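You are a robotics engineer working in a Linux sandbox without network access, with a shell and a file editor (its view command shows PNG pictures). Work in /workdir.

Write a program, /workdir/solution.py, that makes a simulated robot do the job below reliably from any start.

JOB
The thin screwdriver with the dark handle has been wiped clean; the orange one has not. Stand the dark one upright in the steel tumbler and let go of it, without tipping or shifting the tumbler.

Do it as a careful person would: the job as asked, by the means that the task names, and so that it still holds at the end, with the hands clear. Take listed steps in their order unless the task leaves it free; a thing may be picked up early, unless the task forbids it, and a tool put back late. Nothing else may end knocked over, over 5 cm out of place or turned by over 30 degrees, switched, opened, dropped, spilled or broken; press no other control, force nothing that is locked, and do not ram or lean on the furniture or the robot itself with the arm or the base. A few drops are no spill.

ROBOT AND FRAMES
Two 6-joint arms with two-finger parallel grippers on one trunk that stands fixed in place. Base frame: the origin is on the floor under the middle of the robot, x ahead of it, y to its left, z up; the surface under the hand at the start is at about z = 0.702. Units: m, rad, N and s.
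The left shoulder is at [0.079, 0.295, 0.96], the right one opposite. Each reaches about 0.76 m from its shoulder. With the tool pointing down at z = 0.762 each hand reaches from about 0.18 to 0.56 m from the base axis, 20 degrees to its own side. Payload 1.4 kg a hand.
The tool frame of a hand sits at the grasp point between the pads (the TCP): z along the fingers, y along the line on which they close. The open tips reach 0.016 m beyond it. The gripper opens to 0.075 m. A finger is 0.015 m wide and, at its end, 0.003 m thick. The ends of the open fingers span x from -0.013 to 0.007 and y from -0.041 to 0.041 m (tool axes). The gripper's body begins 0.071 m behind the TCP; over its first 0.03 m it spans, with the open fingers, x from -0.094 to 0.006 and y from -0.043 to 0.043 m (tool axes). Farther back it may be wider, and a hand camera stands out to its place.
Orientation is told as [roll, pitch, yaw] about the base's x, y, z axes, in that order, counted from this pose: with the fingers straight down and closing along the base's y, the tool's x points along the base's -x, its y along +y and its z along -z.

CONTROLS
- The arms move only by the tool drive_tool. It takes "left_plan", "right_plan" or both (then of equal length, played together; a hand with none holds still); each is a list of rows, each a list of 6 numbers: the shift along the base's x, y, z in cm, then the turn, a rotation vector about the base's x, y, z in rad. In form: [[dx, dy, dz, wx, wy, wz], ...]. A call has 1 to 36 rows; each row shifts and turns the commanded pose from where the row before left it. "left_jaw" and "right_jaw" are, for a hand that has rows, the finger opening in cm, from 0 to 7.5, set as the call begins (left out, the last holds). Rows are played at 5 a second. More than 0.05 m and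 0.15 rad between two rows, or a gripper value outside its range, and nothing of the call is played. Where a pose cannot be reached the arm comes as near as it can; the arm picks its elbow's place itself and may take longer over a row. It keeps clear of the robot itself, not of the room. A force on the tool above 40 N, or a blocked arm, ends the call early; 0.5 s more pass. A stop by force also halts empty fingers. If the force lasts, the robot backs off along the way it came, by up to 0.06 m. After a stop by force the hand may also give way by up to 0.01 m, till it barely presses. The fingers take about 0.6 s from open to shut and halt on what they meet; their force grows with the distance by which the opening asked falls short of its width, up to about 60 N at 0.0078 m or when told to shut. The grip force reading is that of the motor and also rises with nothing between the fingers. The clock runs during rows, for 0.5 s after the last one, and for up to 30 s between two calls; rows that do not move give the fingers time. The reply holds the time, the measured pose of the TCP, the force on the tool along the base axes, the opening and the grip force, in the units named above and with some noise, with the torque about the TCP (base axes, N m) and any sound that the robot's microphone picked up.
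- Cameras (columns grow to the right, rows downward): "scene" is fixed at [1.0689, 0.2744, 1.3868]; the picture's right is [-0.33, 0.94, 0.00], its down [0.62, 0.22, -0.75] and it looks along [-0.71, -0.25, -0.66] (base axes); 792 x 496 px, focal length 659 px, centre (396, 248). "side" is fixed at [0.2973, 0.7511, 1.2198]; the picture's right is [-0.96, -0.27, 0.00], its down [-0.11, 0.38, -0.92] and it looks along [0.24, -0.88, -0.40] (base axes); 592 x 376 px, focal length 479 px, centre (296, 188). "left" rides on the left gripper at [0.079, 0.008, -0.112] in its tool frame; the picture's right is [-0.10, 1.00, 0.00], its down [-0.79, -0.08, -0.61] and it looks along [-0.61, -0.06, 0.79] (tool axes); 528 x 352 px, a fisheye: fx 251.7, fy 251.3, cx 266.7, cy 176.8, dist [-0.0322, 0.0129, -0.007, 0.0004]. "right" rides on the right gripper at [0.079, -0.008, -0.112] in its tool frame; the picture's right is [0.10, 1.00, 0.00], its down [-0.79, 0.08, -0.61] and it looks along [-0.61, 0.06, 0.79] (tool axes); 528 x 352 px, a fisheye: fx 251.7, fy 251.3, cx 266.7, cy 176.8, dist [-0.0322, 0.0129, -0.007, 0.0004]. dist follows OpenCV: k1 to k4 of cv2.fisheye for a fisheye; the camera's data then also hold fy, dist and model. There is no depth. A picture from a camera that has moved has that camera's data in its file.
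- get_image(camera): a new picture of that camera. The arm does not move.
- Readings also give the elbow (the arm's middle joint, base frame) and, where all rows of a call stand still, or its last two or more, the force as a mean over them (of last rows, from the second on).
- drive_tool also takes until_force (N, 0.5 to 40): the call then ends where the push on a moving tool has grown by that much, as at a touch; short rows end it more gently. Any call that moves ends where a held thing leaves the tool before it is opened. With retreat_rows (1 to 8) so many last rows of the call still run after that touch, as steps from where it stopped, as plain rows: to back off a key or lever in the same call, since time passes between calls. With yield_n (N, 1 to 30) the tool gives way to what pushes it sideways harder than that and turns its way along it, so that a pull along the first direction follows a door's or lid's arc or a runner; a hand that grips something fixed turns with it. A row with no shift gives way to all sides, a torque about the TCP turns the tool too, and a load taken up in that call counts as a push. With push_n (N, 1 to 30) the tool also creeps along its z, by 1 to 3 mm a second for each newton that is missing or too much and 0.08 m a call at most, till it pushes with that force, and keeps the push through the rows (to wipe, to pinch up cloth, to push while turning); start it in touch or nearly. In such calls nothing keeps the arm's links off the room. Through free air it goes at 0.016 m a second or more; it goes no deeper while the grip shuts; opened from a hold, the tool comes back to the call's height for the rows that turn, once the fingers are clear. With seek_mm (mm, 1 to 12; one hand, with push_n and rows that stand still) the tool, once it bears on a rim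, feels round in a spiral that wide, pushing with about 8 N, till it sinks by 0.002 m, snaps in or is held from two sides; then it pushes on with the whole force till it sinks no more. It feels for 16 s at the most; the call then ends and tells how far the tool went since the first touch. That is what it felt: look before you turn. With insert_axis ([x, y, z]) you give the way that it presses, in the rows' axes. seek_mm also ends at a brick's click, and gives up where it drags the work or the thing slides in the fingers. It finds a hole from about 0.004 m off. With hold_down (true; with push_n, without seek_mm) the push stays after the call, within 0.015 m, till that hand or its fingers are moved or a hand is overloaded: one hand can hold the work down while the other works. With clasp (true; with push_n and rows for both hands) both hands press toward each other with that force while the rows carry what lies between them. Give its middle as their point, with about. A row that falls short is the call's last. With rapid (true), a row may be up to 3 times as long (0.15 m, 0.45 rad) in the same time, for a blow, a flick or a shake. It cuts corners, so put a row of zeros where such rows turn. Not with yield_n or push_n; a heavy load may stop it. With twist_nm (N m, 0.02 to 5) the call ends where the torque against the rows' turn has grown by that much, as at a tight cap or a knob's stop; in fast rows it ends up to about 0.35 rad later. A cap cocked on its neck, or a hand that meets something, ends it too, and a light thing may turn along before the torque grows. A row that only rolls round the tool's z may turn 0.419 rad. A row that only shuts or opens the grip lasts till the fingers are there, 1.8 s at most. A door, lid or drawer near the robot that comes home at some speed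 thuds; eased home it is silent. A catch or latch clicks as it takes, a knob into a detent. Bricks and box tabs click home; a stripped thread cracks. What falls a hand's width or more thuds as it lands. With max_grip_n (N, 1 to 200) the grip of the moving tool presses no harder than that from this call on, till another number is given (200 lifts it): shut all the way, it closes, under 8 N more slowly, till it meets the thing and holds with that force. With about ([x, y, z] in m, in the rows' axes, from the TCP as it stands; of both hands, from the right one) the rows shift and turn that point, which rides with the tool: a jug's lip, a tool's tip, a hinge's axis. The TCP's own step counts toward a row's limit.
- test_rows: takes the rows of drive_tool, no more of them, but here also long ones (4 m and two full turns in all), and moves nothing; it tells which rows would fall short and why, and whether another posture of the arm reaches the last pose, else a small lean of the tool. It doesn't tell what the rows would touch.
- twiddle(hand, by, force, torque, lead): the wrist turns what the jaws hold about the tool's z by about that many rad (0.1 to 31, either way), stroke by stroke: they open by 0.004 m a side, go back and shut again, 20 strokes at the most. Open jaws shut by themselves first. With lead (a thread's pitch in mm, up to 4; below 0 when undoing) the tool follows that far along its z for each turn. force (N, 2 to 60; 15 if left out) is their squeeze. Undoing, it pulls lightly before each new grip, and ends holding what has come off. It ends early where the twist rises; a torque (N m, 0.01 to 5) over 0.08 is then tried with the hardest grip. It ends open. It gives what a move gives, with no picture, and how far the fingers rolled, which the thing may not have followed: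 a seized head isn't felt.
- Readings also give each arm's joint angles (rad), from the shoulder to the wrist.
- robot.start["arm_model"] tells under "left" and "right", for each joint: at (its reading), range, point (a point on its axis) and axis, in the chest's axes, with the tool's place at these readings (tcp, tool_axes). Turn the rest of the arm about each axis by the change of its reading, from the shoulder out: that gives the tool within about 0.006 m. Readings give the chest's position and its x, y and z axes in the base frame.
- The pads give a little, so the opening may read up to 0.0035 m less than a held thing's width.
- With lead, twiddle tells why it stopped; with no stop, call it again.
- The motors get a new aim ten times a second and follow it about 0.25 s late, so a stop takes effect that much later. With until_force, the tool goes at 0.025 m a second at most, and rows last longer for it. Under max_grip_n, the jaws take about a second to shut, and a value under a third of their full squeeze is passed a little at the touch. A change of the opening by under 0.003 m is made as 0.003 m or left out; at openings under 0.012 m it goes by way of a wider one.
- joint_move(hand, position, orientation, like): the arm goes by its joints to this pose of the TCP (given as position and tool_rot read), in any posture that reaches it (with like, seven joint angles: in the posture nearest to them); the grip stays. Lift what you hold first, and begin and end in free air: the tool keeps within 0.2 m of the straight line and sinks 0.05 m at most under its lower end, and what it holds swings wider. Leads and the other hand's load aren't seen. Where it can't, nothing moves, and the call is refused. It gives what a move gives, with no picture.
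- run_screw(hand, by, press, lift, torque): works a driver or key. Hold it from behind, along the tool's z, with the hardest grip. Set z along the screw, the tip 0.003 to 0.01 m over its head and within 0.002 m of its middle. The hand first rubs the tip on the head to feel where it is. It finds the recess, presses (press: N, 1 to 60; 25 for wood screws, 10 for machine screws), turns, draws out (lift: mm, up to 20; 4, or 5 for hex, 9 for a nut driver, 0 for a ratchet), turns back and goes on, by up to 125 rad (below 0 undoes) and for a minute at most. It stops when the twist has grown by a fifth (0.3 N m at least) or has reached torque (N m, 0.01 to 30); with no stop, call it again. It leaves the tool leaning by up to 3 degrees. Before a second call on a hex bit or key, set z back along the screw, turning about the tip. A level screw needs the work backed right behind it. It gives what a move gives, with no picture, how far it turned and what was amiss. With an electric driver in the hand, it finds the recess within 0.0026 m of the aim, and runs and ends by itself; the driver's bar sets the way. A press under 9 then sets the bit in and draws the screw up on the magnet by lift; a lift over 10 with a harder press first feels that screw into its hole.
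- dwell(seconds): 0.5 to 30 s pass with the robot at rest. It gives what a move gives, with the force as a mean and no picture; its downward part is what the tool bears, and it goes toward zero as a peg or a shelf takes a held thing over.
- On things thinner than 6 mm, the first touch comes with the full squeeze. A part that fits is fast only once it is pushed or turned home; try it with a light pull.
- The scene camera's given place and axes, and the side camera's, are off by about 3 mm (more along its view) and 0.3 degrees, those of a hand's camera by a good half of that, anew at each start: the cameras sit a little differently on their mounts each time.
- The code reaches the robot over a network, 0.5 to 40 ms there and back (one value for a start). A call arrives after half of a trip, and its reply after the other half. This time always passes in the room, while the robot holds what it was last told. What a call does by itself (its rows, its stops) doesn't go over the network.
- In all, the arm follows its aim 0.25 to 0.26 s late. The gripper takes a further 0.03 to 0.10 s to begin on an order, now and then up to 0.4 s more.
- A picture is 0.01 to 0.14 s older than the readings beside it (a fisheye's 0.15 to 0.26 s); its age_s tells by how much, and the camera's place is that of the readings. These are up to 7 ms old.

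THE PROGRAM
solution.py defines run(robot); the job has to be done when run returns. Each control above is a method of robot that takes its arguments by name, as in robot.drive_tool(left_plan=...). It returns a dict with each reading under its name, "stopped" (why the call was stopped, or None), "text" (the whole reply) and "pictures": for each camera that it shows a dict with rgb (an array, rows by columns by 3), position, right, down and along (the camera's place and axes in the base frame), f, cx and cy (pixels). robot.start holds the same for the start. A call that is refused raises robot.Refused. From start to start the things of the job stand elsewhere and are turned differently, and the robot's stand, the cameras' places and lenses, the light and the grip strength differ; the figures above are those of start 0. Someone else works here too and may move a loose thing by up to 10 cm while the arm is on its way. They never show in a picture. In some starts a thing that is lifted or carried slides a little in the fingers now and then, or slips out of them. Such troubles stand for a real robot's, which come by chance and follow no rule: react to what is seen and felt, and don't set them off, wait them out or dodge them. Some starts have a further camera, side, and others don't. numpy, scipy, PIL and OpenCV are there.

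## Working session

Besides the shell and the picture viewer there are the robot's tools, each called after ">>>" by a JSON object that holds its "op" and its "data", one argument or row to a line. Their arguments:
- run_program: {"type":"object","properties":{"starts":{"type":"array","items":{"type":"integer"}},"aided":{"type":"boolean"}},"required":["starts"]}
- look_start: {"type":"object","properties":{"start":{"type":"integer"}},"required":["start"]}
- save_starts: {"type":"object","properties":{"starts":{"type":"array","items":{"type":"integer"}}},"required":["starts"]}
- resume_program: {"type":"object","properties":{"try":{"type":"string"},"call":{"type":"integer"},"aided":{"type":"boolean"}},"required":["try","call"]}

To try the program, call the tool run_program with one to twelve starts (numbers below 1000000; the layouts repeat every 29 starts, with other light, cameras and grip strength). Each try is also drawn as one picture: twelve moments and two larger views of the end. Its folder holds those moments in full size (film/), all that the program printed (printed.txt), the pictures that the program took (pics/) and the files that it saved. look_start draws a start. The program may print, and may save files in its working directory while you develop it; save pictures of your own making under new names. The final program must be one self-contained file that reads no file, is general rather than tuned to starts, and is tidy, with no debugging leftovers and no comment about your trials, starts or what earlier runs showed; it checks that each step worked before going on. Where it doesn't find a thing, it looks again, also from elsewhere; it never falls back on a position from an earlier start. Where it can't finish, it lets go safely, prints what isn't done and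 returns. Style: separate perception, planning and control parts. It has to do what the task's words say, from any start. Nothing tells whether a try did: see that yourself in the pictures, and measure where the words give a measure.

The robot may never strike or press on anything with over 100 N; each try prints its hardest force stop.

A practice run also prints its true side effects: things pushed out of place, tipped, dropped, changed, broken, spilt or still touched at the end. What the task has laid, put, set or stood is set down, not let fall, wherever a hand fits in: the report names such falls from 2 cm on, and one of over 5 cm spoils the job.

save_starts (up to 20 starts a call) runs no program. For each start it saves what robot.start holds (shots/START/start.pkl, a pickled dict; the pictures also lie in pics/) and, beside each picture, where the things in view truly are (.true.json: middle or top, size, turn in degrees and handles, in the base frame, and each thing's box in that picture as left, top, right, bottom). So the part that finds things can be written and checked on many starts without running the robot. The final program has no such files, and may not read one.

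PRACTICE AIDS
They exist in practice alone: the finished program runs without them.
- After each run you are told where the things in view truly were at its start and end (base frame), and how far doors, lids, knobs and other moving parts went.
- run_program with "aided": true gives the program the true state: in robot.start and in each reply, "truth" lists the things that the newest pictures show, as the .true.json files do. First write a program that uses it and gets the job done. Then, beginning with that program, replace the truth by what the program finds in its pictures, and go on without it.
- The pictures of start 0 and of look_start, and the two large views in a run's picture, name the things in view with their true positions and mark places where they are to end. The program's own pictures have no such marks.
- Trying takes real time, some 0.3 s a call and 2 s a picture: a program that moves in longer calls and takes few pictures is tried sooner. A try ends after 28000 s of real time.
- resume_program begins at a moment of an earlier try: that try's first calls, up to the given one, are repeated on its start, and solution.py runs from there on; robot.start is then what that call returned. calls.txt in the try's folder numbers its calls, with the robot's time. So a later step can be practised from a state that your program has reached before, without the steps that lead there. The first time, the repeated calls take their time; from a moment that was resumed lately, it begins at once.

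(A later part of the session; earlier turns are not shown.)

```bash
cd /workdir && cat src/c_plan.py
```

```text
# ----------------------------------------------------------------------------
# Planning
# ----------------------------------------------------------------------------

OPEN = 0.075
GRASP_OPENING = 0.04
RELEASE_OPENING = 0.06
LIFT = 0.04
HOVER = RIM_Z - TUMBLER_FLOOR_Z + 0.03
RELEASE_LEAN = np.radians(9.5)
TIP_OFFSET = 0.011
CAMERA_IN_TOOL = np.array([0.079, 0.0, -0.112])
JOINT_WEIGHTS = np.array([1.0, 1.0, 0.8, 0.5, 0.4, 0.25])


class Kinematics:
    """One arm's geometry, and a running estimate of how far it truly is from its readings."""

    JOINTS = [0, 1, 3, 4, 5, 6]
    # The posture in which every joint's axis lies along an axis of the base.
    SQUARE = np.array([0, 0, 1, 1, 1, 0]) * np.pi / 2

    def __init__(self, start, hand):
        model = start["arm_model"][hand]
        origin, chest = np.array(start["chest position"]), np.array(start["chest axes"])
        self.limits = np.array(model["range"])[self.JOINTS]
        self.at = np.array(model["at"])[self.JOINTS]
        self.points = np.array(model["point"])[self.JOINTS] @ chest + origin
        self.axes = unit(np.array(model["axis"])[self.JOINTS] @ chest)
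        self.tcp = np.array(model["tcp"]) @ chest + origin
        self.tool = Rotation.from_matrix((np.array(model["tool_axes"]) @ chest).T).as_matrix()
        self.tcp, self.tool, self.points, self.axes = self.chain(self.SQUARE)
        self.at = self.SQUARE
        # Offsets of the six joints, then the shift from the base frame to the map's frame.
        self.error = np.zeros(9)
        self.covariance = np.diag(np.array([0.015, 0.015, 0.02, 0.04, 0.04, 0.04, 0.008, 0.008, 0.005]) ** 2)

    def chain(self, joints):
        """TCP, tool axes, and each joint's point and axis, for one posture or a stack of them."""
        rotation = np.broadcast_to(np.eye(3), joints.shape[:-1] + (3, 3))
        shift = np.zeros(joints.shape[:-1] + (3,))
        points, axes = [], []
        for i, (point, axis) in enumerate(zip(self.points, self.axes)):
            points.append(rotation @ point + shift)
            axes.append(rotation @ axis)
            rotation = rotation @ turn(axis, joints[..., i] - self.at[i])
            shift = points[-1] - rotation @ point
        return rotation @ self.tcp + shift, rotation @ self.tool, np.stack(points, -2), np.stack(axes, -2)

    def forward(self, joints):
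        """As chain, but where the arm truly is at these readings."""
        tcp, tool, points, axes = self.chain(joints + self.error[:6])
        return tcp + self.error[6:], tool, points + self.error[6:], axes

    def inverse(self, tcp, tool):
        """Readings that truly bring the tool to the pose(s), elbow up; NaN where there are none."""
        base, shoulder, elbow, wrist, side, roll = self.points
        centre = roll + self.axes[5] * ((side - roll) @ self.axes[5])
        goal = tcp - self.error[6:] + tool @ (self.tool.T @ (centre - self.tcp)) - base
        azimuth = np.arctan2(goal[..., 1], goal[..., 0])
        rest = turn(UP, -azimuth) @ tool @ self.tool.T
        pitch = np.arctan2(rest[..., 0, 2], rest[..., 2, 2])
        sway = -np.arcsin(np.clip(rest[..., 1, 2], -1, 1))
        twist = np.arctan2(rest[..., 1, 0], rest[..., 1, 1])

        def planar(vector):
            return vector[2] + 1j * vector[0]

        upper, fore = planar(elbow - shoulder), planar(wrist - elbow)
        span = (goal[..., 2] + 1j * np.hypot(goal[..., 0], goal[..., 1]) - planar(shoulder - base)
                - np.exp(1j * pitch) * planar(centre - wrist))
        cosine = (abs(span) ** 2 - abs(upper) ** 2 - abs(fore) ** 2) / (2 * abs(upper * fore))
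        bend = np.arccos(np.clip(cosine, -1, 1)) - np.angle(fore / upper)
        lift = np.angle(span / (upper + np.exp(1j * bend) * fore))
        turns = np.stack([azimuth, lift, bend, wrap(pitch - lift - bend), sway, twist], -1)
        joints = self.SQUARE + turns * np.sign(self.axes.sum(1)) - self.error[:6]
        possible = (np.abs(cosine) < 0.998) & (self.slack(joints).min(-1) > 0.02)
        return np.where(possible[..., None], joints, np.nan)

    def slack(self, joints):
        return np.minimum(joints - self.limits[:, 0], self.limits[:, 1] - joints)

    def strain(self, joints):
        """A cost for postures near a joint's limit or near full stretch."""
        near_limit = (np.maximum(0.25 - self.slack(joints), 0) / 0.2) ** 2
        return near_limit.sum(-1) + (np.maximum(0.9 - joints[..., 2], 0) / 0.45) ** 2

    def learn(self, joints, true_tcp, true_tool):
        """Take in a measured pose of the tool (an iterated Kalman update)."""
        prior = self.error
        covariance = self.covariance + np.diag(np.repeat([0.008, 0.0015], [6, 3]) ** 2)
        noise = np.diag(np.repeat([0.0006, 0.002], 3) ** 2)
        for _ in range(3):
            tcp, tool, points, axes = self.forward(joints)
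            slope = np.block([[np.cross(axes, tcp - points).T, np.eye(3)], [axes.T, np.zeros((3, 3))]])
            miss = np.r_[true_tcp - tcp, rotation_vector(true_tool @ tool.T)]
            gain = covariance @ slope.T @ np.linalg.inv(slope @ covariance @ slope.T + noise)
            self.error = prior + gain @ (miss + slope @ (self.error - prior))
        self.covariance = covariance - gain @ slope @ covariance


def hand_spheres(opening, held=None):
    """Spheres (x, y, z, radius in the tool frame) round the hand and what it holds."""
    half = opening / 2
    finger = np.array([(-0.001, half + 0.002, 0.011, 0.006), (-0.006, half + 0.004, -0.008, 0.012),
                       (-0.012, half + 0.008, -0.032, 0.018), (-0.008, half + 0.01, -0.056, 0.016),
                       (-0.045, half + 0.01, -0.056, 0.017), (-0.085, half + 0.01, -0.062, 0.012),
                       (-0.016, 0.024, -0.08, 0.025), (-0.072, 0.024, -0.085, 0.026)])
    motor = [(-0.044, 0, z, 0.033) for z in (-0.11, -0.14, -0.17, -0.2)]
    camera = [(0.02, 0, -0.122, 0.012), (0.05, 0, -0.122, 0.012), (0.085, 0, -0.122, 0.022)]
    spheres = [finger, finger * [1, -1, 1, 1], motor, camera]
    if held is not None:
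        spheres.append(np.c_[held.point(np.linspace(0.005, DRIVER_LENGTH, 7)), [0.008] * 4 + [0.004] * 3])
    return np.vstack(spheres)


def arm_spheres(kinematics, joints, hand):
    """Centres and radii of spheres round the arm, then round the hand, for a stack of postures."""
    tcp, tool, points, axes = kinematics.forward(joints)
    shoulder, elbow, wrist, side = (points[:, i] for i in (1, 2, 3, 4))
    outward = axes[:, 4] * np.sign(kinematics.axes[4, 0])
    links = [shoulder + part * (elbow - shoulder) for part in (0.5, 0.75, 1)]
    links += [elbow + part * (wrist - elbow) for part in (0.2, 0.4, 0.6, 0.8, 1)] + [side + 0.022 * outward]
    centres = np.concatenate([np.stack(links, 1), tcp[:, None] + hand[:, :3] @ tool.transpose(0, 2, 1)], 1)
    return centres, np.r_[[0.05] * 7, 0.042, 0.04, hand[:, 3]]


def corner_distance(*gaps):
    """Signed distance to a box-like solid, from the gaps along directions square to one another."""
    gaps = np.stack(np.broadcast_arrays(*gaps))
    return np.linalg.norm(np.maximum(gaps, 0), axis=0) + np.minimum(gaps.max(0), 0)


@dataclass
class Space:
    """What one arm has to keep clear of."""
    kinematics: Kinematics
    world: World
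    other_arm: tuple

    def gaps(self, centres):
        """Distance from each centre to the nearest obstacle other than the table, less a margin."""
        x, y, z = np.moveaxis(centres, -1, 0)
        gaps = [corner_distance(x - 0.16, np.abs(y) - 0.43, np.abs(z - 0.838) - 0.03) - 0.012]
        if self.world.rim is not None:
            aside = np.hypot(x - self.world.rim[0], y - self.world.rim[1])
            gaps.append(corner_distance(aside - TUMBLER_RADIUS, z - RIM_Z) - 0.008)
            if self.world.tumbler_may_be_filled:
                gaps.append(corner_distance(aside - TUMBLER_RADIUS - 0.015, z - TUMBLER_FLOOR_Z - DRIVER_LENGTH))
        ahead = self.world.lap_table.ahead(centres)
        gaps.append(corner_distance(ahead - 0.025, np.abs(z - LAP_TABLE_Z + 0.018) - 0.02) - 0.008)
        gaps.append(corner_distance(ahead + 0.06, z - LAP_TABLE_Z - 0.04))
        for point in self.world.orange:
            gaps.append(np.linalg.norm(centres - point, axis=-1) - 0.014)
        if self.other_arm is not None:
            gaps.append((cdist(centres.reshape(-1, 3), self.other_arm[0]) - self.other_arm[1])
                        .min(1).reshape(z.shape) - 0.02)
        return np.min(gaps, 0)

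    def clearance(self, joints, hand, at_table=False):
        """For each posture, the room left round the arm, and a cost for reaching low over unknown ground."""
        centres, radii = arm_spheres(self.kinematics, joints, hand)
        height = centres[..., 2] - radii - TABLE_Z
        room = (self.gaps(centres) - radii).min(1)
        room = np.minimum(room, height.min(1) + (0.03 if at_table else 0.0))
        unknown = np.clip(radii - self.world.cloth.depth_inside(centres), 0, 0.05) * (height < 0.12)
        return room, unknown.max(1) / 0.05

    def cost(self, joints, hand, at_table=False):
        """How awkward or tight each posture is; infinite where it cannot be taken."""
        cost = np.full(len(joints), np.inf)
        valid = np.isfinite(joints).all(1)
        if valid.any():
            room, unknown = self.clearance(joints[valid], hand, at_table)
            tight = 3 * (np.maximum(0.025 - room, 0) / 0.025) ** 2
            cost[valid] = np.where(room < 0, np.inf, self.kinematics.strain(joints[valid]) + tight + 0.5 * unknown)
        return cost


def joint_distance(a, b):
    return np.linalg.norm((a - b) * JOINT_WEIGHTS, axis=-1)


def plan_path(space, start, goal, opening, held=None):
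    """Postures to pass through from start to goal, as short and as clear as can be found; or None."""
    hand = hand_spheres(opening, held)
    parts = np.linspace(0, 1, 14)[:, None]
    ends, _ = space.clearance(np.array([start, goal]), hand)
    least = min(0.0, ends.min() - 0.002)
    wanted = np.clip(ends, 0.0, 0.03)
    random = np.random.default_rng(0)
    limits = space.kinematics.limits

    def rate(routes):
        legs = routes[:, :-1, None] + parts * np.diff(routes, axis=1)[:, :, None]
        joints = legs.reshape(-1, 6)
        room = space.clearance(joints, hand)[0].reshape(len(routes), -1)
        ample = np.minimum(0.03, np.minimum(wanted[0] + 0.15 * joint_distance(joints, start),
                                            wanted[1] + 0.15 * joint_distance(joints, goal)))
        cost = 60 * np.maximum(ample.reshape(room.shape) - room, 0).max(1)
        if held is not None:
            tcp, tool, _, _ = space.kinematics.forward(joints)
            over_table = space.world.cloth.depth_inside(tcp + tool @ held.point(0.05)).reshape(room.shape)
            cost += 10 * np.maximum(0.04 - over_table, 0).mean(1)
        cost += joint_distance(routes[:, 1:], routes[:, :-1]).sum(1)
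        return np.where(room.min(1) < least, 100 - 100 * room.min(1), cost)

    best = start + np.linspace(0, 1, 4)[:, None] * (goal - start)
    best_cost = rate(best[None])[0]
    for spread in (0.15, 0.4, 0.25, 0.6, 0.2, 0.1, 0.05):
        if best_cost < joint_distance(start, goal) + 0.15:
            break
        routes = np.repeat(best[None], 120, 0)
        routes[:, 1:3] += spread * (0.8 * random.normal(size=(120, 1, 6)) + 0.4 * random.normal(size=(120, 2, 6)))
        routes[:, 1:3] = np.clip(routes[:, 1:3], np.maximum(limits[:, 0] + 0.1, [-9, -9, 0.5, -9, -9, -9]),
                                 limits[:, 1] - 0.1)
        costs = rate(routes)
        if costs.min() < best_cost:
            best, best_cost = routes[costs.argmin()], costs.min()
    return best if best_cost < 100 else None


def pitched_tool(azimuth, pitch):
    """Tool axes with the fingers raised from straight down by pitch, toward the azimuth."""
    return turn(UP, azimuth) @ turn(np.array([0.0, -1.0, 0.0]), pitch) @ TOOL_DOWN


def aim_camera(tool, target, distance, slant):
    """The TCP from which the camera sees the target at this distance, slant off the tool's z."""
    sight = np.stack([-np.sin(slant), np.zeros_like(slant), np.cos(slant)], -1)
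    return target - (tool @ (CAMERA_IN_TOOL + np.asarray(distance)[..., None] * sight)[..., None])[..., 0]


def azimuth_from(kinematics, point):
    offset = point - kinematics.points[0]
    return np.arctan2(offset[1], offset[0])


def cheapest(postures, costs):
    return postures[costs.argmin()] if np.isfinite(costs.min()) else None


def survey_targets(world):
    """Points spread over as much of the table as the hands reach, the middle ones first."""
    targets = np.stack(combinations([0.33, 0.58], [-0.45, -0.15, 0.12, 0.4], [TABLE_Z]), -1)
    targets = targets[world.on_table(targets, 0.15)]
    return targets[np.argsort(np.linalg.norm(targets[:, :2] - WORK_CENTRE, axis=1))]


def plan_survey(space, start, target):
    """A posture above all things on the table from which the camera looks down at the target."""
    swing, pitch, distance = combinations(np.radians(np.arange(-60, 61, 20)), np.radians(np.arange(-10, 51, 10)),
                                          np.arange(0.3, 0.56, 0.04))
    tool = pitched_tool(azimuth_from(space.kinematics, target) + swing, pitch)
    tcp = aim_camera(tool, target, distance, np.radians(16) + 0 * pitch)
    joints = space.kinematics.inverse(tcp, tool)
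    lowest = RIM_Z + 0.07 if space.world.lap_table.found else LAP_TABLE_Z + 0.04
    cost = space.cost(joints, hand_spheres(OPEN)) + np.where(tcp[:, 2] < lowest, np.inf, 0)
    cost += 4 * distance + np.abs(pitch) + 0.3 * np.abs(swing) + 0.3 * np.nan_to_num(joint_distance(joints, start))
    return cheapest(joints, cost)


@dataclass
class Grip:
    """A pose of the tool on the lying screwdriver, in a frame at its middle with x toward its tip."""
    tcp: np.ndarray
    tool: np.ndarray
    cost: float

    @classmethod
    def of(cls, lean, roll, tip_on_camera_side, from_butt):
        """The fingers lean toward the tip by lean and are rolled about the handle by roll."""
        tool = turn(heading(0.0), roll) @ pitched_tool(0.0, lean)
        if tip_on_camera_side:
            tool = tool @ turn(UP, np.pi)
        corners = np.array(list(itertools.product((-0.005, 0.005), (-0.011, 0.011), (0.016,))))
        depth = (AXIS_Z - TABLE_Z + (corners @ tool[2]).min()) / tool[2, 2]
        tcp = (from_butt - DRIVER_LENGTH / 2) * heading(0.0) - depth * tool[:, 2]
        return cls(tcp, tool, (roll / np.radians(12)) ** 2)

    def pose(self, middle, yaw):
        spin = turn(UP, yaw)
        return middle + spin @ self.tcp, spin @ self.tool

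    def held(self):
        return Held(self.tool.T @ (-DRIVER_LENGTH / 2 * heading(0.0) - self.tcp), self.tool[0].copy())


# With these grips the screwdriver can be stood up: its tip ends down and the camera clear of the table.
STANDING_GRIPS = [Grip.of(np.radians(lean), np.radians(roll), True, 0.02)
                  for lean in (10, 15, 20, 25, 30) for roll in (0, -10, 10)]
# These only serve to lay it down again in a better direction.
TURNING_GRIPS = [Grip.of(np.radians(lean), np.radians(roll), side, 0.03)
                 for side, leans in ((True, range(-40, 31, 10)), (False, range(-30, 41, 10)))
                 for lean in leans for roll in (0, -10, 10, -20, 20)]


def grip_cost(space, grip, middle, yaw):
    """The cost of taking this grip on screwdrivers lying at a stack of places."""
    tcp, tool = grip.pose(middle, yaw)
    hand = hand_spheres(GRASP_OPENING)
    low = space.cost(space.kinematics.inverse(tcp, tool), hand, at_table=True)
    high = space.cost(space.kinematics.inverse(tcp + LIFT * UP, tool), hand)
    return grip.cost + np.maximum(low, high)


def plan_close_look(space, grip, lying):
    """A posture with the tool turned as for the grip, from which the whole screwdriver is seen."""
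    tcp, tool = grip.pose(lying.middle, lying.yaw)
    distance, slant = combinations(np.arange(0.2, 0.31, 0.02), np.radians(np.arange(8, 37, 4)))
    places = aim_camera(tool, lying.middle, distance, slant)
    joints = space.kinematics.inverse(places, np.broadcast_to(tool, (len(places), 3, 3)))
    cost = space.cost(joints, hand_spheres(OPEN)) + 10 * np.linalg.norm(places - tcp, axis=1)
    cost += ((slant - np.radians(18)) / np.radians(10)) ** 2 + np.where(places[:, 2] < tcp[2] + LIFT, np.inf, 0)
    return cheapest(joints, cost) if np.isfinite(cost.min()) else space.kinematics.inverse(tcp + LIFT * UP, tool)


@dataclass
class Placement:
    """The tool's pose with the tip on the tumbler's floor."""
    tcp: np.ndarray
    tool: np.ndarray
    azimuth: float
    cost: float


def plan_placement(space, held):
    """Stand the tip a little off the tumbler's middle, the handle leaning that way on one finger.

    The opening finger then lowers the handle on to the rim; a free fall would kick the tip away.
    """
    swing, side = combinations(np.radians(np.arange(-50, 51, 10)), np.radians([-110, 110]))
    azimuth = azimuth_from(space.kinematics, space.world.rim) + swing
    toward_rim = heading(azimuth + side)
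    tool = pitched_tool(azimuth, np.pi / 2 - held.lean)
    wanted = unit(-UP - np.tan(RELEASE_LEAN) * toward_rim)
    tool = Rotation.from_rotvec(np.cross(tool @ held.direction, wanted)).as_matrix() @ tool
    tcp = np.r_[space.world.rim[:2], TUMBLER_FLOOR_Z] + TIP_OFFSET * toward_rim - tool @ held.point(DRIVER_LENGTH)
    hand = hand_spheres(RELEASE_OPENING)
    behind_fingers = hand[:, 2] < -0.04
    space = replace(space, world=replace(space.world, tumbler_may_be_filled=False))
    low = space.cost(space.kinematics.inverse(tcp, tool), hand[behind_fingers])
    high = space.cost(space.kinematics.inverse(tcp + HOVER * UP, tool), hand)
    cost = np.maximum(low, high) + swing ** 2 + min(((held.lean - np.radians(22)) / np.radians(15)) ** 2, 2)
    fingers = np.vstack(gripper_solids(RELEASE_OPENING)[:2])
    cost[tcp[:, 2] + (tool[:, 2] @ fingers.T).min(1) < RIM_Z + 0.003] = np.inf
    best = cost.argmin()
    return Placement(tcp[best], tool[best], azimuth[best], cost[best])


def plan_tumbler_look(space, start, azimuth, held=None):
    """A posture facing about this azimuth from which the camera sees the rim, and cloth round it."""
    swing, pitch, distance, slant = combinations(np.radians([0, -15, 15, -30, 30]), np.radians(np.arange(15, 61, 5)),
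                                                 np.arange(0.2, 0.41, 0.025), np.radians([10, 14, 18, 22, 26]))
    tool = pitched_tool(azimuth + swing, pitch)
    tcp = aim_camera(tool, space.world.rim, distance, slant)
    joints = space.kinematics.inverse(tcp, tool)
    hand = hand_spheres(RELEASE_OPENING if held is None else 2 * HANDLE_RADIUS, held)
    cost = space.cost(joints, hand) + 8 * distance + 2 * np.abs(swing)
    cost += ((pitch - np.radians(42)) / np.radians(15)) ** 2 + ((pitch + slant - np.radians(55)) / np.radians(15)) ** 2
    cost += 40 * np.maximum(RIM_Z + 0.02 - (tcp[:, 2:] + tool[:, 2] @ hand[:, :3].T).min(1), 0)
    return cheapest(joints, cost + 0.1 * np.nan_to_num(joint_distance(joints, start)))


@dataclass
class Pick:
    """Which hand takes the screwdriver and how, and whether only to lay it down in a better way."""
    hand: str
    grip: Grip
    cost: float
    to_turn: bool = False


def standing_picks(spaces):
    """The hands and grips that can stand the screwdriver in the tumbler, with the cost of that."""
    picks = [Pick(hand, grip, plan_placement(space, grip.held()).cost)
             for hand, space in spaces.items() for grip in STANDING_GRIPS]
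    return [pick for pick in picks if np.isfinite(pick.cost)]


def resting_places(spaces, near):
    """Places and directions in which the screwdriver may be laid, with the cost of going on from each."""
    space = replace(spaces[HANDS[0]], other_arm=None)
    grid = level_grid(WORK_CENTRE, AXIS_Z, 0.4, 0.04).reshape(-1, 3)
    grid = grid[space.world.cloth.depth_inside(grid) > 0.03]
    index, yaws = combinations(np.arange(len(grid)), np.radians(np.arange(0, 360, 15)))
    along = grid[index, None] + np.linspace(-0.07, 0.07, 5)[:, None] * heading(yaws)[:, None]
    room = np.minimum(space.gaps(along), space.world.cloth.depth_inside(along)).min(1)
    room = np.minimum(room, space.world.lap_table.ahead(along).min(1) - 0.05)
    middles, yaws, room = grid[index][room > 0.015], yaws[room > 0.015], room[room > 0.015]
    onward = np.full(len(middles), 20.0)
    for pick in standing_picks(spaces):
        if pick.grip.cost == 0:
            onward = np.minimum(onward, pick.cost + grip_cost(spaces[pick.hand], pick.grip, middles, yaws))
    onward += 2 * (np.maximum(0.06 - room, 0) / 0.045) ** 2
    return middles, yaws, onward + 3 * np.linalg.norm(middles - near.middle, axis=1) + 0.2 * np.abs(wrap(yaws - near.yaw))


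def plan_lay_down(spaces, pick, near):
    """Where the hand had best lay down the screwdriver that it holds, or None."""
    middles, yaws, onward = resting_places(spaces, near)
    costs = onward + grip_cost(spaces[pick.hand], pick.grip, middles, yaws)
    return Lying(middles[costs.argmin()], yaws[costs.argmin()]) if np.isfinite(costs).any() else None


def cost_here(spaces, pick, lying):
    return grip_cost(spaces[pick.hand], pick.grip, lying.middle[None], np.array([lying.yaw]))[0]


def plan_pick(spaces, lying, turning_cost):
    """The best way to go on: a grip that lets it be stood up, or else one to lay it better first; or None."""
    standing = standing_picks(spaces)
    if not standing:
        return None
    best = min((replace(pick, cost=pick.cost + cost_here(spaces, pick, lying)) for pick in standing),
               key=lambda pick: pick.cost)
    if best.cost > turning_cost + min(pick.cost for pick in standing):
        middles, yaws, onward = resting_places(spaces, lying)
        turning = [Pick(hand, grip, 2 * (1 + grip.tool[2, 2]), True) for hand in spaces for grip in TURNING_GRIPS]
        turning = [replace(pick, cost=pick.cost + cost_here(spaces, pick, lying)) for pick in turning]
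        for pick in sorted(turning, key=lambda pick: pick.cost)[:14]:
            rest = np.min(onward + grip_cost(spaces[pick.hand], pick.grip, middles, yaws), initial=np.inf)
            if pick.cost + turning_cost + rest < best.cost:
                best = replace(pick, cost=pick.cost + turning_cost + rest)
    return best if np.isfinite(best.cost) else None


def plan_park(space, start, eyes):
    """A posture out to the arm's own side, high above the table and out of the fixed cameras' way."""
    side = np.sign(space.kinematics.points[0, 1])
    azimuth, radius, z = combinations(side * np.radians([20, 35, 50]), [0.2, 0.25], [1.03, 1.08, 1.13])
    tcp = space.kinematics.points[0] * [1, 1, 0] + radius[:, None] * heading(azimuth) + z[:, None] * UP
    joints = space.kinematics.inverse(tcp, pitched_tool(azimuth, np.radians(15)))
    cost = space.cost(joints, hand_spheres(OPEN)) + np.abs(side * azimuth - np.radians(35))
    centres, radii = arm_spheres(space.kinematics, np.nan_to_num(joints), hand_spheres(OPEN))
    target = np.r_[WORK_CENTRE, RIM_Z] if space.world.rim is None else space.world.rim
    for eye in eyes:
        aside = np.linalg.norm(np.cross(centres - eye, unit(target - eye)), axis=-1) - radii
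        cost += 8 * np.clip(0.05 - aside.min(1), 0, 0.08)
    return cheapest(joints, cost + 0.1 * np.nan_to_num(joint_distance(joints, start)))
```

```bash
cd /workdir && cat src/d_ctrl.py src/e_job.py
```

```text
# ----------------------------------------------------------------------------
# Control
# ----------------------------------------------------------------------------

class Setback(Exception):
    """A step did not work; the job takes stock and tries again."""


class NotFound(Setback):
    """A thing has been looked for from everywhere, in vain."""


class Arm:
    """Drives one arm and its gripper. The two arms share the robot's newest readings."""

    ROW_TIME = 0.2

    def __init__(self, robot, hand, readings):
        self.robot, self.hand, self.readings = robot, hand, readings
        self.kinematics = Kinematics(robot.start, hand)

    @property
    def joints(self):
        return np.array(self.readings[f"{self.hand}_joint angles"])[Kinematics.JOINTS]

    @property
    def opening(self):
        return self.readings[f"{self.hand}_grip_width"]

    def read_pose(self):
        tool = Rotation.from_euler("xyz", self.readings[f"{self.hand}_tool_rot"]).as_matrix() @ TOOL_DOWN
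        return np.array(self.readings[f"{self.hand}_position"]), tool

    def true_pose(self):
        return self.kinematics.forward(self.joints)[:2]

    def spheres(self):
        centres, radii = arm_spheres(self.kinematics, self.joints[None], hand_spheres(self.opening))
        return centres[0], radii

    def play(self, rows, **options):
        for first in range(0, len(rows), 36):
            plan = {f"{self.hand}_plan": np.asarray(rows[first:first + 36], float).tolist()}
            try:
                reply = self.robot.drive_tool(**plan, **options)
            except self.robot.Refused as refusal:
                raise Setback(f"the {self.hand} arm's move was refused: {refusal}") from refusal
            self.readings.update(reply)
            if reply["stopped"]:
                raise Setback(f"the {self.hand} arm was stopped: {reply['stopped']}")

    def rest(self):
        """Wait till the arm has stopped swinging."""
        for _ in range(8):
            before = self.read_pose()[0]
            self.play(np.zeros((1, 6)))
            if np.linalg.norm(self.read_pose()[0] - before) < 0.0006:
                return

    def follow(self, postures, speed):
        """Move through a fine sequence of postures, starting and ending gently."""
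        tcps, tools, _, _ = self.kinematics.chain(postures)
        shifts = np.linalg.norm(np.diff(tcps, axis=0), axis=1)
        turns = np.linalg.norm(rotation_vector(tools[1:] @ tools[:-1].transpose(0, 2, 1)), axis=1)
        bends = np.abs(np.diff(postures, axis=0)).max(1)
        progress = np.r_[0, np.cumsum(np.maximum(shifts, 0.22 * np.maximum(turns, bends)) + 1e-9)]
        count = int(np.ceil(progress[-1] / (speed * self.ROW_TIME))) + 2
        steps = np.minimum(np.minimum(np.arange(1, count + 1), np.arange(count, 0, -1)), 3)
        stations = progress[-1] * np.r_[0, np.cumsum(steps)] / steps.sum()
        joints = np.stack([np.interp(stations, progress, angles) for angles in postures.T], -1)
        tcps, tools, _, _ = self.kinematics.chain(joints)
        rows = np.c_[100 * np.diff(tcps, axis=0), rotation_vector(tools[1:] @ tools[:-1].transpose(0, 2, 1))]
        self.play(np.vstack([rows, np.zeros(6)]))
        self.rest()

    def settle(self, joints, tolerance):
        """Work off the lag of the soft joints, till the readings are those of this posture."""
        goal_tcp, goal_tool, _, _ = self.kinematics.chain(joints)
        for _ in range(4):
            tcp, tool = self.read_pose()
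            shift, spin = goal_tcp - tcp, rotation_vector(goal_tool @ tool.T)
            if np.linalg.norm(shift) > 0.045 or np.linalg.norm(spin) > 0.16:
                raise Setback(f"the {self.hand} arm did not get where it was sent")
            if max(np.linalg.norm(shift * [1, 1, 0.5]), 0.12 * np.linalg.norm(spin)) < tolerance:
                return
            self.play([0.4 * np.r_[100 * shift, spin]] * 2 + [np.zeros(6)] * 2)

    def travel(self, route, speed=0.14, tolerance=0.005):
        """Go along straight legs in joint space."""
        parts = np.linspace(0, 1, 20)[:, None]
        self.follow(np.vstack([a + parts * (b - a) for a, b in zip(route, route[1:])]), speed)
        self.settle(route[-1], tolerance)

    def slide(self, tcp, tool, speed=0.06, tolerance=0.005):
        """Go along a straight line to a true pose, or as far along it as the arm reaches."""
        from_tcp, from_tool = self.true_pose()
        parts = np.linspace(0, 1, 16)[1:, None]
        tools = Rotation.from_rotvec(parts * rotation_vector(tool @ from_tool.T)).as_matrix() @ from_tool
        postures = self.kinematics.inverse(from_tcp + parts * (tcp - from_tcp), tools)
        postures = postures[np.isfinite(postures).all(1)]
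        if not len(postures):
            raise Setback(f"the {self.hand} arm cannot reach its goal")
        self.follow(np.vstack([self.joints, postures]), speed)
        self.settle(postures[-1], tolerance)

    def rise(self, height, **options):
        tcp, tool = self.true_pose()
        self.slide(tcp + height * UP, tool, **options)

    def step(self, tcp, tool, drop):
        """Go down by drop, steering for the plumb line of the pose; returns how far it truly sank."""
        from_tcp, from_tool = self.true_pose()
        shift = np.r_[0.5 * (tcp - from_tcp)[:2], -drop]
        spin = 0.5 * rotation_vector(tool @ from_tool.T)
        count = int(np.ceil(np.linalg.norm(shift) / 0.006))
        self.play([np.r_[100 * shift, spin] / count] * count + [np.zeros(6)])
        return from_tcp[2] - self.true_pose()[0][2]

    def lower(self, tcp, tool, until):
        """Lower the tool toward the pose till it touches something, or is within until of its height.

        The soft arm shows a touch by falling behind its command, but so does friction, most of all
        at the start of a move. Returns whether it touched; it then presses no more than lightly.
        """
        behind, moving = 0.0, False
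        while (height := self.true_pose()[0][2] - tcp[2]) > until:
            drop = np.clip(min(0.5 * (height - 0.006), height - until + 0.001), 0.003, 0.02)
            sank = self.step(tcp, tool, drop)
            if sank > (0.65 if moving else 0.8) * drop:
                behind, moving = 0.0, True
                continue
            behind += drop - sank
            if sank < 0.4 * drop and behind > (np.clip(0.003 + 0.6 * height, 0.0045, 0.016) if moving else 0.03):
                self.play([[0, 0, 100 * behind, 0, 0, 0], np.zeros(6)])
                return True
        return False

    def touch_down(self, tcp, tool):
        """Bring the tool lightly down on a surface that it should meet at this pose."""
        if not self.lower(tcp, tool, until=-0.016):
            raise Setback(f"the {self.hand} hand felt nothing where it should touch down")
        if self.true_pose()[0][2] > tcp[2] + 0.012:
            raise Setback(f"the {self.hand} hand met something on its way down")

    @contextmanager
    def dipping(self, extra=0.0):
        """Whatever happens down there, come straight back up to the present height afterwards."""
        height = self.true_pose()[0][2] + extra
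        try:
            yield
        finally:
            self.rise(height - self.true_pose()[0][2])

    def unload(self):
        """Ease upward till the tool just begins to rise."""
        low = self.read_pose()[0][2]
        for _ in range(10):
            self.play([[0, 0, 0.25, 0, 0, 0], np.zeros(6)])
            if self.read_pose()[0][2] > low + 0.0007:
                return

    def set_jaws(self, opening, rows=3):
        self.play(np.zeros((rows, 6)), **{f"{self.hand}_jaw": 100 * opening})

    def open_gently(self, opening):
        """Open by small steps, so that what leans on a finger follows it instead of falling."""
        for stage in self.opening + 0.004 * np.array([1, 2, 3, 4, 5, 6, 8]):
            self.set_jaws(min(stage, opening), 1)
        self.set_jaws(opening, 1)

    def grips_handle(self):
        return 0.007 < self.opening < 0.021

    def view(self, picture=None):
        """The hand camera's picture, posed by the present estimate and blind to the gripper."""
        picture = picture or self.robot.get_image(camera=self.hand)["pictures"][self.hand]
        view = View(picture)
        (read_tcp, read_tool), (tcp, tool) = self.read_pose(), self.true_pose()
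        correction = tool @ read_tool.T
        view.position, view.axes = tcp + correction @ (view.position - read_tcp), correction @ view.axes
        return view.without(*[tcp + solid @ tool.T for solid in gripper_solids(self.opening)])

    def look(self, cloth, picture=None):
        """A picture whose pose is corrected on the cloth, which corrects the arm's too; or None."""
        view = self.view(picture)
        registered = cloth.register(view)
        if registered is not None:
            tcp, tool = self.true_pose()
            correction = registered.axes @ view.axes.T
            self.kinematics.learn(self.joints, registered.position + correction @ (tcp - view.position),
                                  correction @ tool)
        return registered


class Rig:
    """Both arms and all cameras: moves that keep clear of things, and pictures posed on the map."""

    def __init__(self, robot):
        self.robot = robot
        readings, pictures = dict(robot.start), robot.start["pictures"]
        self.arms = {hand: Arm(robot, hand, readings) for hand in HANDS}
        self.parked = set()
        self.fixed = {"scene": View(pictures["scene"])}
        self.world = World.seen_in(self.fixed["scene"])
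        views = [arm.look(self.world.cloth, pictures[hand]) for hand, arm in self.arms.items()]
        views = [view for view in views if view is not None]
        for view in views:
            self.world.extend_maps(view)
        side = self.world.cloth.register(View(pictures["side"])) if "side" in pictures else None
        if side is not None:
            self.fixed["side"] = side
            self.world.extend_maps(side)
        self.first_views = self.past_arms(self.fixed.values()) + views

    def other(self, arm):
        return self.arms[HANDS[1 - HANDS.index(arm.hand)]]

    def space(self, arm):
        return Space(arm.kinematics, self.world, self.other(arm).spheres())

    def free_spaces(self):
        """Each hand's space once the other arm is out of its way."""
        return {hand: Space(arm.kinematics, self.world, None) for hand, arm in self.arms.items()}

    def go(self, arm, goal, held=None, **options):
        """Take the arm to a posture along a clear way."""
        route = None
        if goal is not None and np.isfinite(goal).all():
            route = plan_path(self.space(arm), arm.joints, goal, arm.opening, held)
        if route is None:
            raise Setback(f"there is no clear way for the {arm.hand} arm")
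        self.parked.discard(arm.hand)
        arm.travel(route, **options)

    def park(self, arm):
        if arm.hand not in self.parked:
            eyes = [view.position for view in self.fixed.values()]
            self.go(arm, plan_park(self.space(arm), arm.joints, eyes), tolerance=0.02)
            self.parked.add(arm.hand)

    def take_arm(self, hand):
        """The arm of this hand, with the other one parked."""
        self.park(self.other(self.arms[hand]))
        return self.arms[hand]

    def hand_view(self, arm):
        return arm.look(self.world.cloth) or arm.view()

    def fixed_views(self):
        return [view.showing(self.robot.get_image(camera=name)["pictures"][name]) for name, view in self.fixed.items()]

    def past_arms(self, views, point=None):
        """The views, blind where they show the arms; given a point, only where the arms may hide it."""
        centres, radii = map(np.concatenate, zip(*[arm.spheres() for arm in self.arms.values()]))
        if point is None:
            return [view.behind(centres, radii) for view in views]
        apart = np.linalg.norm(centres - point, axis=1) > 0.04
        return [view.behind(centres[apart], radii[apart], (point - view.position) @ view.axes[:, 2]) for view in views]

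    def viewpoints(self):
        """Sets of views of the table: as things are, with the arms out of the way, and then from above."""
        if self.first_views:
            views, self.first_views = self.first_views, None
            yield views
        else:
            yield self.past_arms(self.fixed_views())
        for arm in self.arms.values():
            with suppress(Setback):
                self.park(arm)
        yield self.past_arms(self.fixed_views())
        for target in survey_targets(self.world):
            try:
                arm = self.take_arm(HANDS[int(target[1] < 0)])
                self.go(arm, plan_survey(self.space(arm), arm.joints, target), tolerance=0.02)
            except Setback:
                continue
            view = arm.look(self.world.cloth)
            if view is not None:
                self.world.extend_maps(view)
            yield [view or arm.view()]


class Job:
    """The order of the steps, the checks between them, and what to do when one fails."""

    STEPS = 30
    SETBACKS = 8
    SURE_SCORE = 0.7

    def __init__(self, robot):
        self.rig = Rig(robot)
        self.world = self.rig.world
        self.lying = None
        self.pick = None
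        self.held = None
        self.times_turned = 0
        self.ruled_out = []

    @property
    def arm(self):
        return self.rig.arms[self.pick.hand]

    def do(self):
        setbacks = []
        for _ in range(self.STEPS):
            try:
                if self.advance():
                    print("Done: the dark screwdriver stands in the tumbler.")
                    return
            except Setback as setback:
                print(f"Setback: {setback}.")
                setbacks.append(setback)
                if len(setbacks) == self.SETBACKS or isinstance(setback, NotFound):
                    break
        self.give_up()

    def advance(self):
        """Take the step that the state of things calls for; True once the job is seen to be done."""
        if self.held is not None:
            self.check_grip()
            if self.pick.to_turn or not self.stand_in_tumbler():
                self.lay_down()
        elif self.lying is not None:
            self.pick_up()
        elif self.world.tumbler_may_be_filled and self.seen_standing():
            return True
        else:
            self.locate()
        return False

    def give_up(self):
        for _ in range(2):
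            if self.held is not None and self.arm.grips_handle():
                with suppress(Setback):
                    self.lay_down()
        if self.held is not None and self.arm.grips_handle():
            print("Not done: the dark screwdriver is still in the hand, as it could not be set down safely.")
            return
        for arm in self.rig.arms.values():
            with suppress(Setback):
                self.rig.park(arm)
        print("Not done: the dark screwdriver is not seen standing in the tumbler.")

    def locate(self):
        """Find the tumbler and the lying screwdriver, looking from elsewhere till both are seen."""
        world, tumbler_seen, sightings = self.world, False, []
        for views in self.rig.viewpoints():
            if not tumbler_seen and (rim := world.spot_tumbler(views)) is not None:
                world.rim, tumbler_seen = rim, True
            world.follow_orange(views)
            if lying := world.spot_driver(views, not_at=self.ruled_out):
                sightings.append(lying)
            if tumbler_seen and any(lying.score > self.SURE_SCORE for lying in sightings):
                break
        if not tumbler_seen or not sightings:
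            raise NotFound(f"the {'dark screwdriver' if tumbler_seen else 'tumbler'} is not to be seen on the table")
        self.lying = max(sightings, key=lambda lying: lying.score)

    def follow_things(self, views):
        """Keep up with what may have been moved; True if the tumbler has been."""
        moved = self.world.follow_tumbler(views)
        self.world.follow_orange(views)
        return moved

    def look_at_driver(self, half_size, costliest):
        """Find the screwdriver again from close by, and check that the chosen grip still suits it."""
        expected, self.lying = self.lying, None
        view = self.rig.hand_view(self.arm)
        self.follow_things(self.rig.past_arms(self.rig.fixed_views()) + [view])
        self.lying = self.world.spot_driver([view], expected.middle, half_size)
        if self.lying is None:
            if expected.score < self.SURE_SCORE:
                self.ruled_out.append(expected.middle)
            raise Setback("the screwdriver is not where it was seen")
        if cost_here(self.rig.free_spaces(), self.pick, self.lying) > costliest:
            raise Setback("the chosen grip no longer suits the way things lie")
        return self.lying.distance(expected)

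    def pick_up(self):
        spaces = self.rig.free_spaces()
        pick = plan_pick(spaces, self.lying, turning_cost=3.0 * (1 + self.times_turned))
        if pick is None:
            self.lying = None
            raise Setback("no hand can take the screwdriver where it lies")
        self.pick = pick
        costliest = cost_here(spaces, pick, self.lying) + 3
        arm = self.rig.take_arm(pick.hand)
        arm.set_jaws(OPEN, 1)
        self.rig.go(arm, plan_close_look(self.rig.space(arm), pick.grip, self.lying))
        self.look_at_driver(0.22, costliest)
        arm.set_jaws(GRASP_OPENING, 1)
        for _ in range(3):
            tcp, tool = pick.grip.pose(self.lying.middle, self.lying.yaw)
            self.rig.go(arm, arm.kinematics.inverse(tcp + 0.03 * UP, tool), speed=0.08, tolerance=0.003)
            if self.look_at_driver(0.13, costliest) < 0.012:
                break
        with arm.dipping(extra=LIFT - 0.03):
            arm.touch_down(*pick.grip.pose(self.lying.middle, self.lying.yaw))
            arm.look(self.world.cloth)
            self.close_on_handle()

    def close_on_handle(self):
        lying, self.lying = self.lying, None
        self.arm.set_jaws(0, 5)
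        if not self.arm.grips_handle():
            self.arm.set_jaws(GRASP_OPENING)
            raise Setback("the fingers did not close on the handle")
        self.held = Held.of(lying, *self.arm.true_pose())
        self.world.tumbler_may_be_filled = False
        self.ruled_out.clear()

    def check_grip(self):
        if not self.arm.grips_handle():
            self.held = None
            self.arm.set_jaws(GRASP_OPENING)
            raise Setback("the screwdriver has slipped out of the fingers")

    def look_at_hold(self, view):
        """See how the screwdriver sits in the fingers and where things stand; True if either has changed."""
        self.check_grip()
        fixed = self.rig.fixed_views()
        moved = self.follow_things(self.rig.past_arms(fixed))
        tcp, tool = self.arm.true_pose()
        before = self.held.point(DRIVER_LENGTH)
        self.held = fit_held(self.held, tcp, tool, view, self.rig.past_arms(fixed, tcp))
        return moved or np.linalg.norm(self.held.point(DRIVER_LENGTH) - before) > 0.008

    def lay_down(self):
        """Set the screwdriver down on a free part of the table, from where it can best be stood up."""
        arm, grip = self.arm, self.pick.grip
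        self.follow_things(self.rig.past_arms(self.rig.fixed_views()))
        spot = plan_lay_down(self.rig.free_spaces(), self.pick, self.held.lying_below(*arm.true_pose()))
        if spot is None:
            raise Setback("there is no free place to lay the screwdriver down")
        tcp, tool = grip.pose(spot.middle, spot.yaw)
        droop = max(0.0, AXIS_Z - (tcp + tool @ self.held.point(DRIVER_LENGTH))[2])
        self.rig.go(arm, arm.kinematics.inverse(tcp + (LIFT + droop) * UP, tool), self.held, speed=0.1)
        self.check_grip()
        view = self.rig.hand_view(arm)
        self.follow_things(self.rig.past_arms(self.rig.fixed_views()) + [view])
        if not np.isfinite(cost_here(self.rig.free_spaces(), self.pick, spot)):
            raise Setback("the place for the screwdriver is no longer free")
        with arm.dipping():
            arm.touch_down(tcp, tool)
            arm.open_gently(GRASP_OPENING)
            self.held, self.lying = None, spot
        self.times_turned += 1

    def stand_in_tumbler(self):
        """Carry the screwdriver over and stand it in the tumbler; False if this hold does not allow that."""
        arm = self.arm
        self.look_at_hold(self.rig.hand_view(arm))
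        placement = plan_placement(self.rig.space(arm), self.held)
        if not np.isfinite(placement.cost):
            return False
        view = self.look_at_tumbler(placement.azimuth)
        self.look_at_hold(view)
        for _ in range(3):
            placement = plan_placement(self.rig.space(arm), self.held)
            if not np.isfinite(placement.cost):
                return False
            self.world.tumbler_may_be_filled = False
            try:
                self.rig.go(arm, arm.kinematics.inverse(placement.tcp + HOVER * UP, placement.tool), self.held,
                            speed=0.08, tolerance=0.003)
                rim, tip = self.world.rim, self.held.point(DRIVER_LENGTH)
                changed = self.look_at_hold(arm.view())
            except Setback:
                self.world.tumbler_may_be_filled = not arm.grips_handle()
                raise
            if self.world.rim is not rim:
                raise Setback("the tumbler has been moved")
            if not changed:
                break
        self.set_in(placement.tcp + placement.tool @ (tip - self.held.point(DRIVER_LENGTH)), placement.tool)
        return True

    def look_at_tumbler(self, azimuth):
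        """Take the hand to where it sees the tumbler well, and fix the tumbler's place from there."""
        arm = self.arm
        for _ in range(3):
            self.rig.go(arm, plan_tumbler_look(self.rig.space(arm), arm.joints, azimuth, self.held), self.held, speed=0.1)
            view = self.rig.hand_view(arm)
            rim = self.world.spot_tumbler([view], self.world.rim, 0.18)
            if rim is None:
                rim = self.world.spot_tumbler(self.rig.past_arms(self.rig.fixed_views()))
                self.world.rim = self.world.rim if rim is None else rim
                azimuth += 0.4
                continue
            shift, self.world.rim = rim - self.world.rim, rim
            if np.linalg.norm(shift) < 0.04:
                return view
        raise Setback("the tumbler is not seen from close by")

    def set_in(self, tcp, tool):
        """Lower the tip to the tumbler's floor, steering by the picture of its rim, and let go."""
        arm, rim = self.arm, self.world.rim
        try:
            with arm.dipping():
                if arm.lower(tcp, tool, until=0.03):
                    raise Setback("the screwdriver met something above the tumbler's floor")
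                shift = self.sight_rim(rim, 0.03) - rim
                if np.linalg.norm(shift[:2]) > 0.006:
                    arm.slide(np.r_[(tcp + shift)[:2], arm.true_pose()[0][2]], tool, speed=0.03, tolerance=0.003)
                    shift = self.sight_rim(rim + shift, 0.012) - rim
                arm.touch_down(tcp + shift, tool)
                arm.unload()
                self.sight_rim(rim + shift, 0.012)
                self.check_grip()
                self.held = None
                arm.open_gently(RELEASE_OPENING)
        finally:
            self.world.tumbler_may_be_filled = self.held is None or not arm.grips_handle()

    def sight_rim(self, expected, reach):
        rim, score = fit_rim(Edges(self.arm.view()), expected, reach)
        if score < 0.24:
            raise Setback("the tumbler is not round the screwdriver")
        return rim

    def seen_standing(self):
        """Look into the tumbler, take the hand away, and tell whether the screwdriver stands there."""
        arm = self.arm
        for swing in (0.0, 0.6):
            views = []
            with suppress(Setback):
                views.append(self.look_at_tumbler(azimuth_from(arm.kinematics, self.world.rim) + swing))
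            self.rig.park(arm)
            views += self.rig.past_arms(self.rig.fixed_views())
            if stands_in_tumbler(views, self.world.rim):
                return True
        return False


def run(robot):
    Job(robot).do()
```

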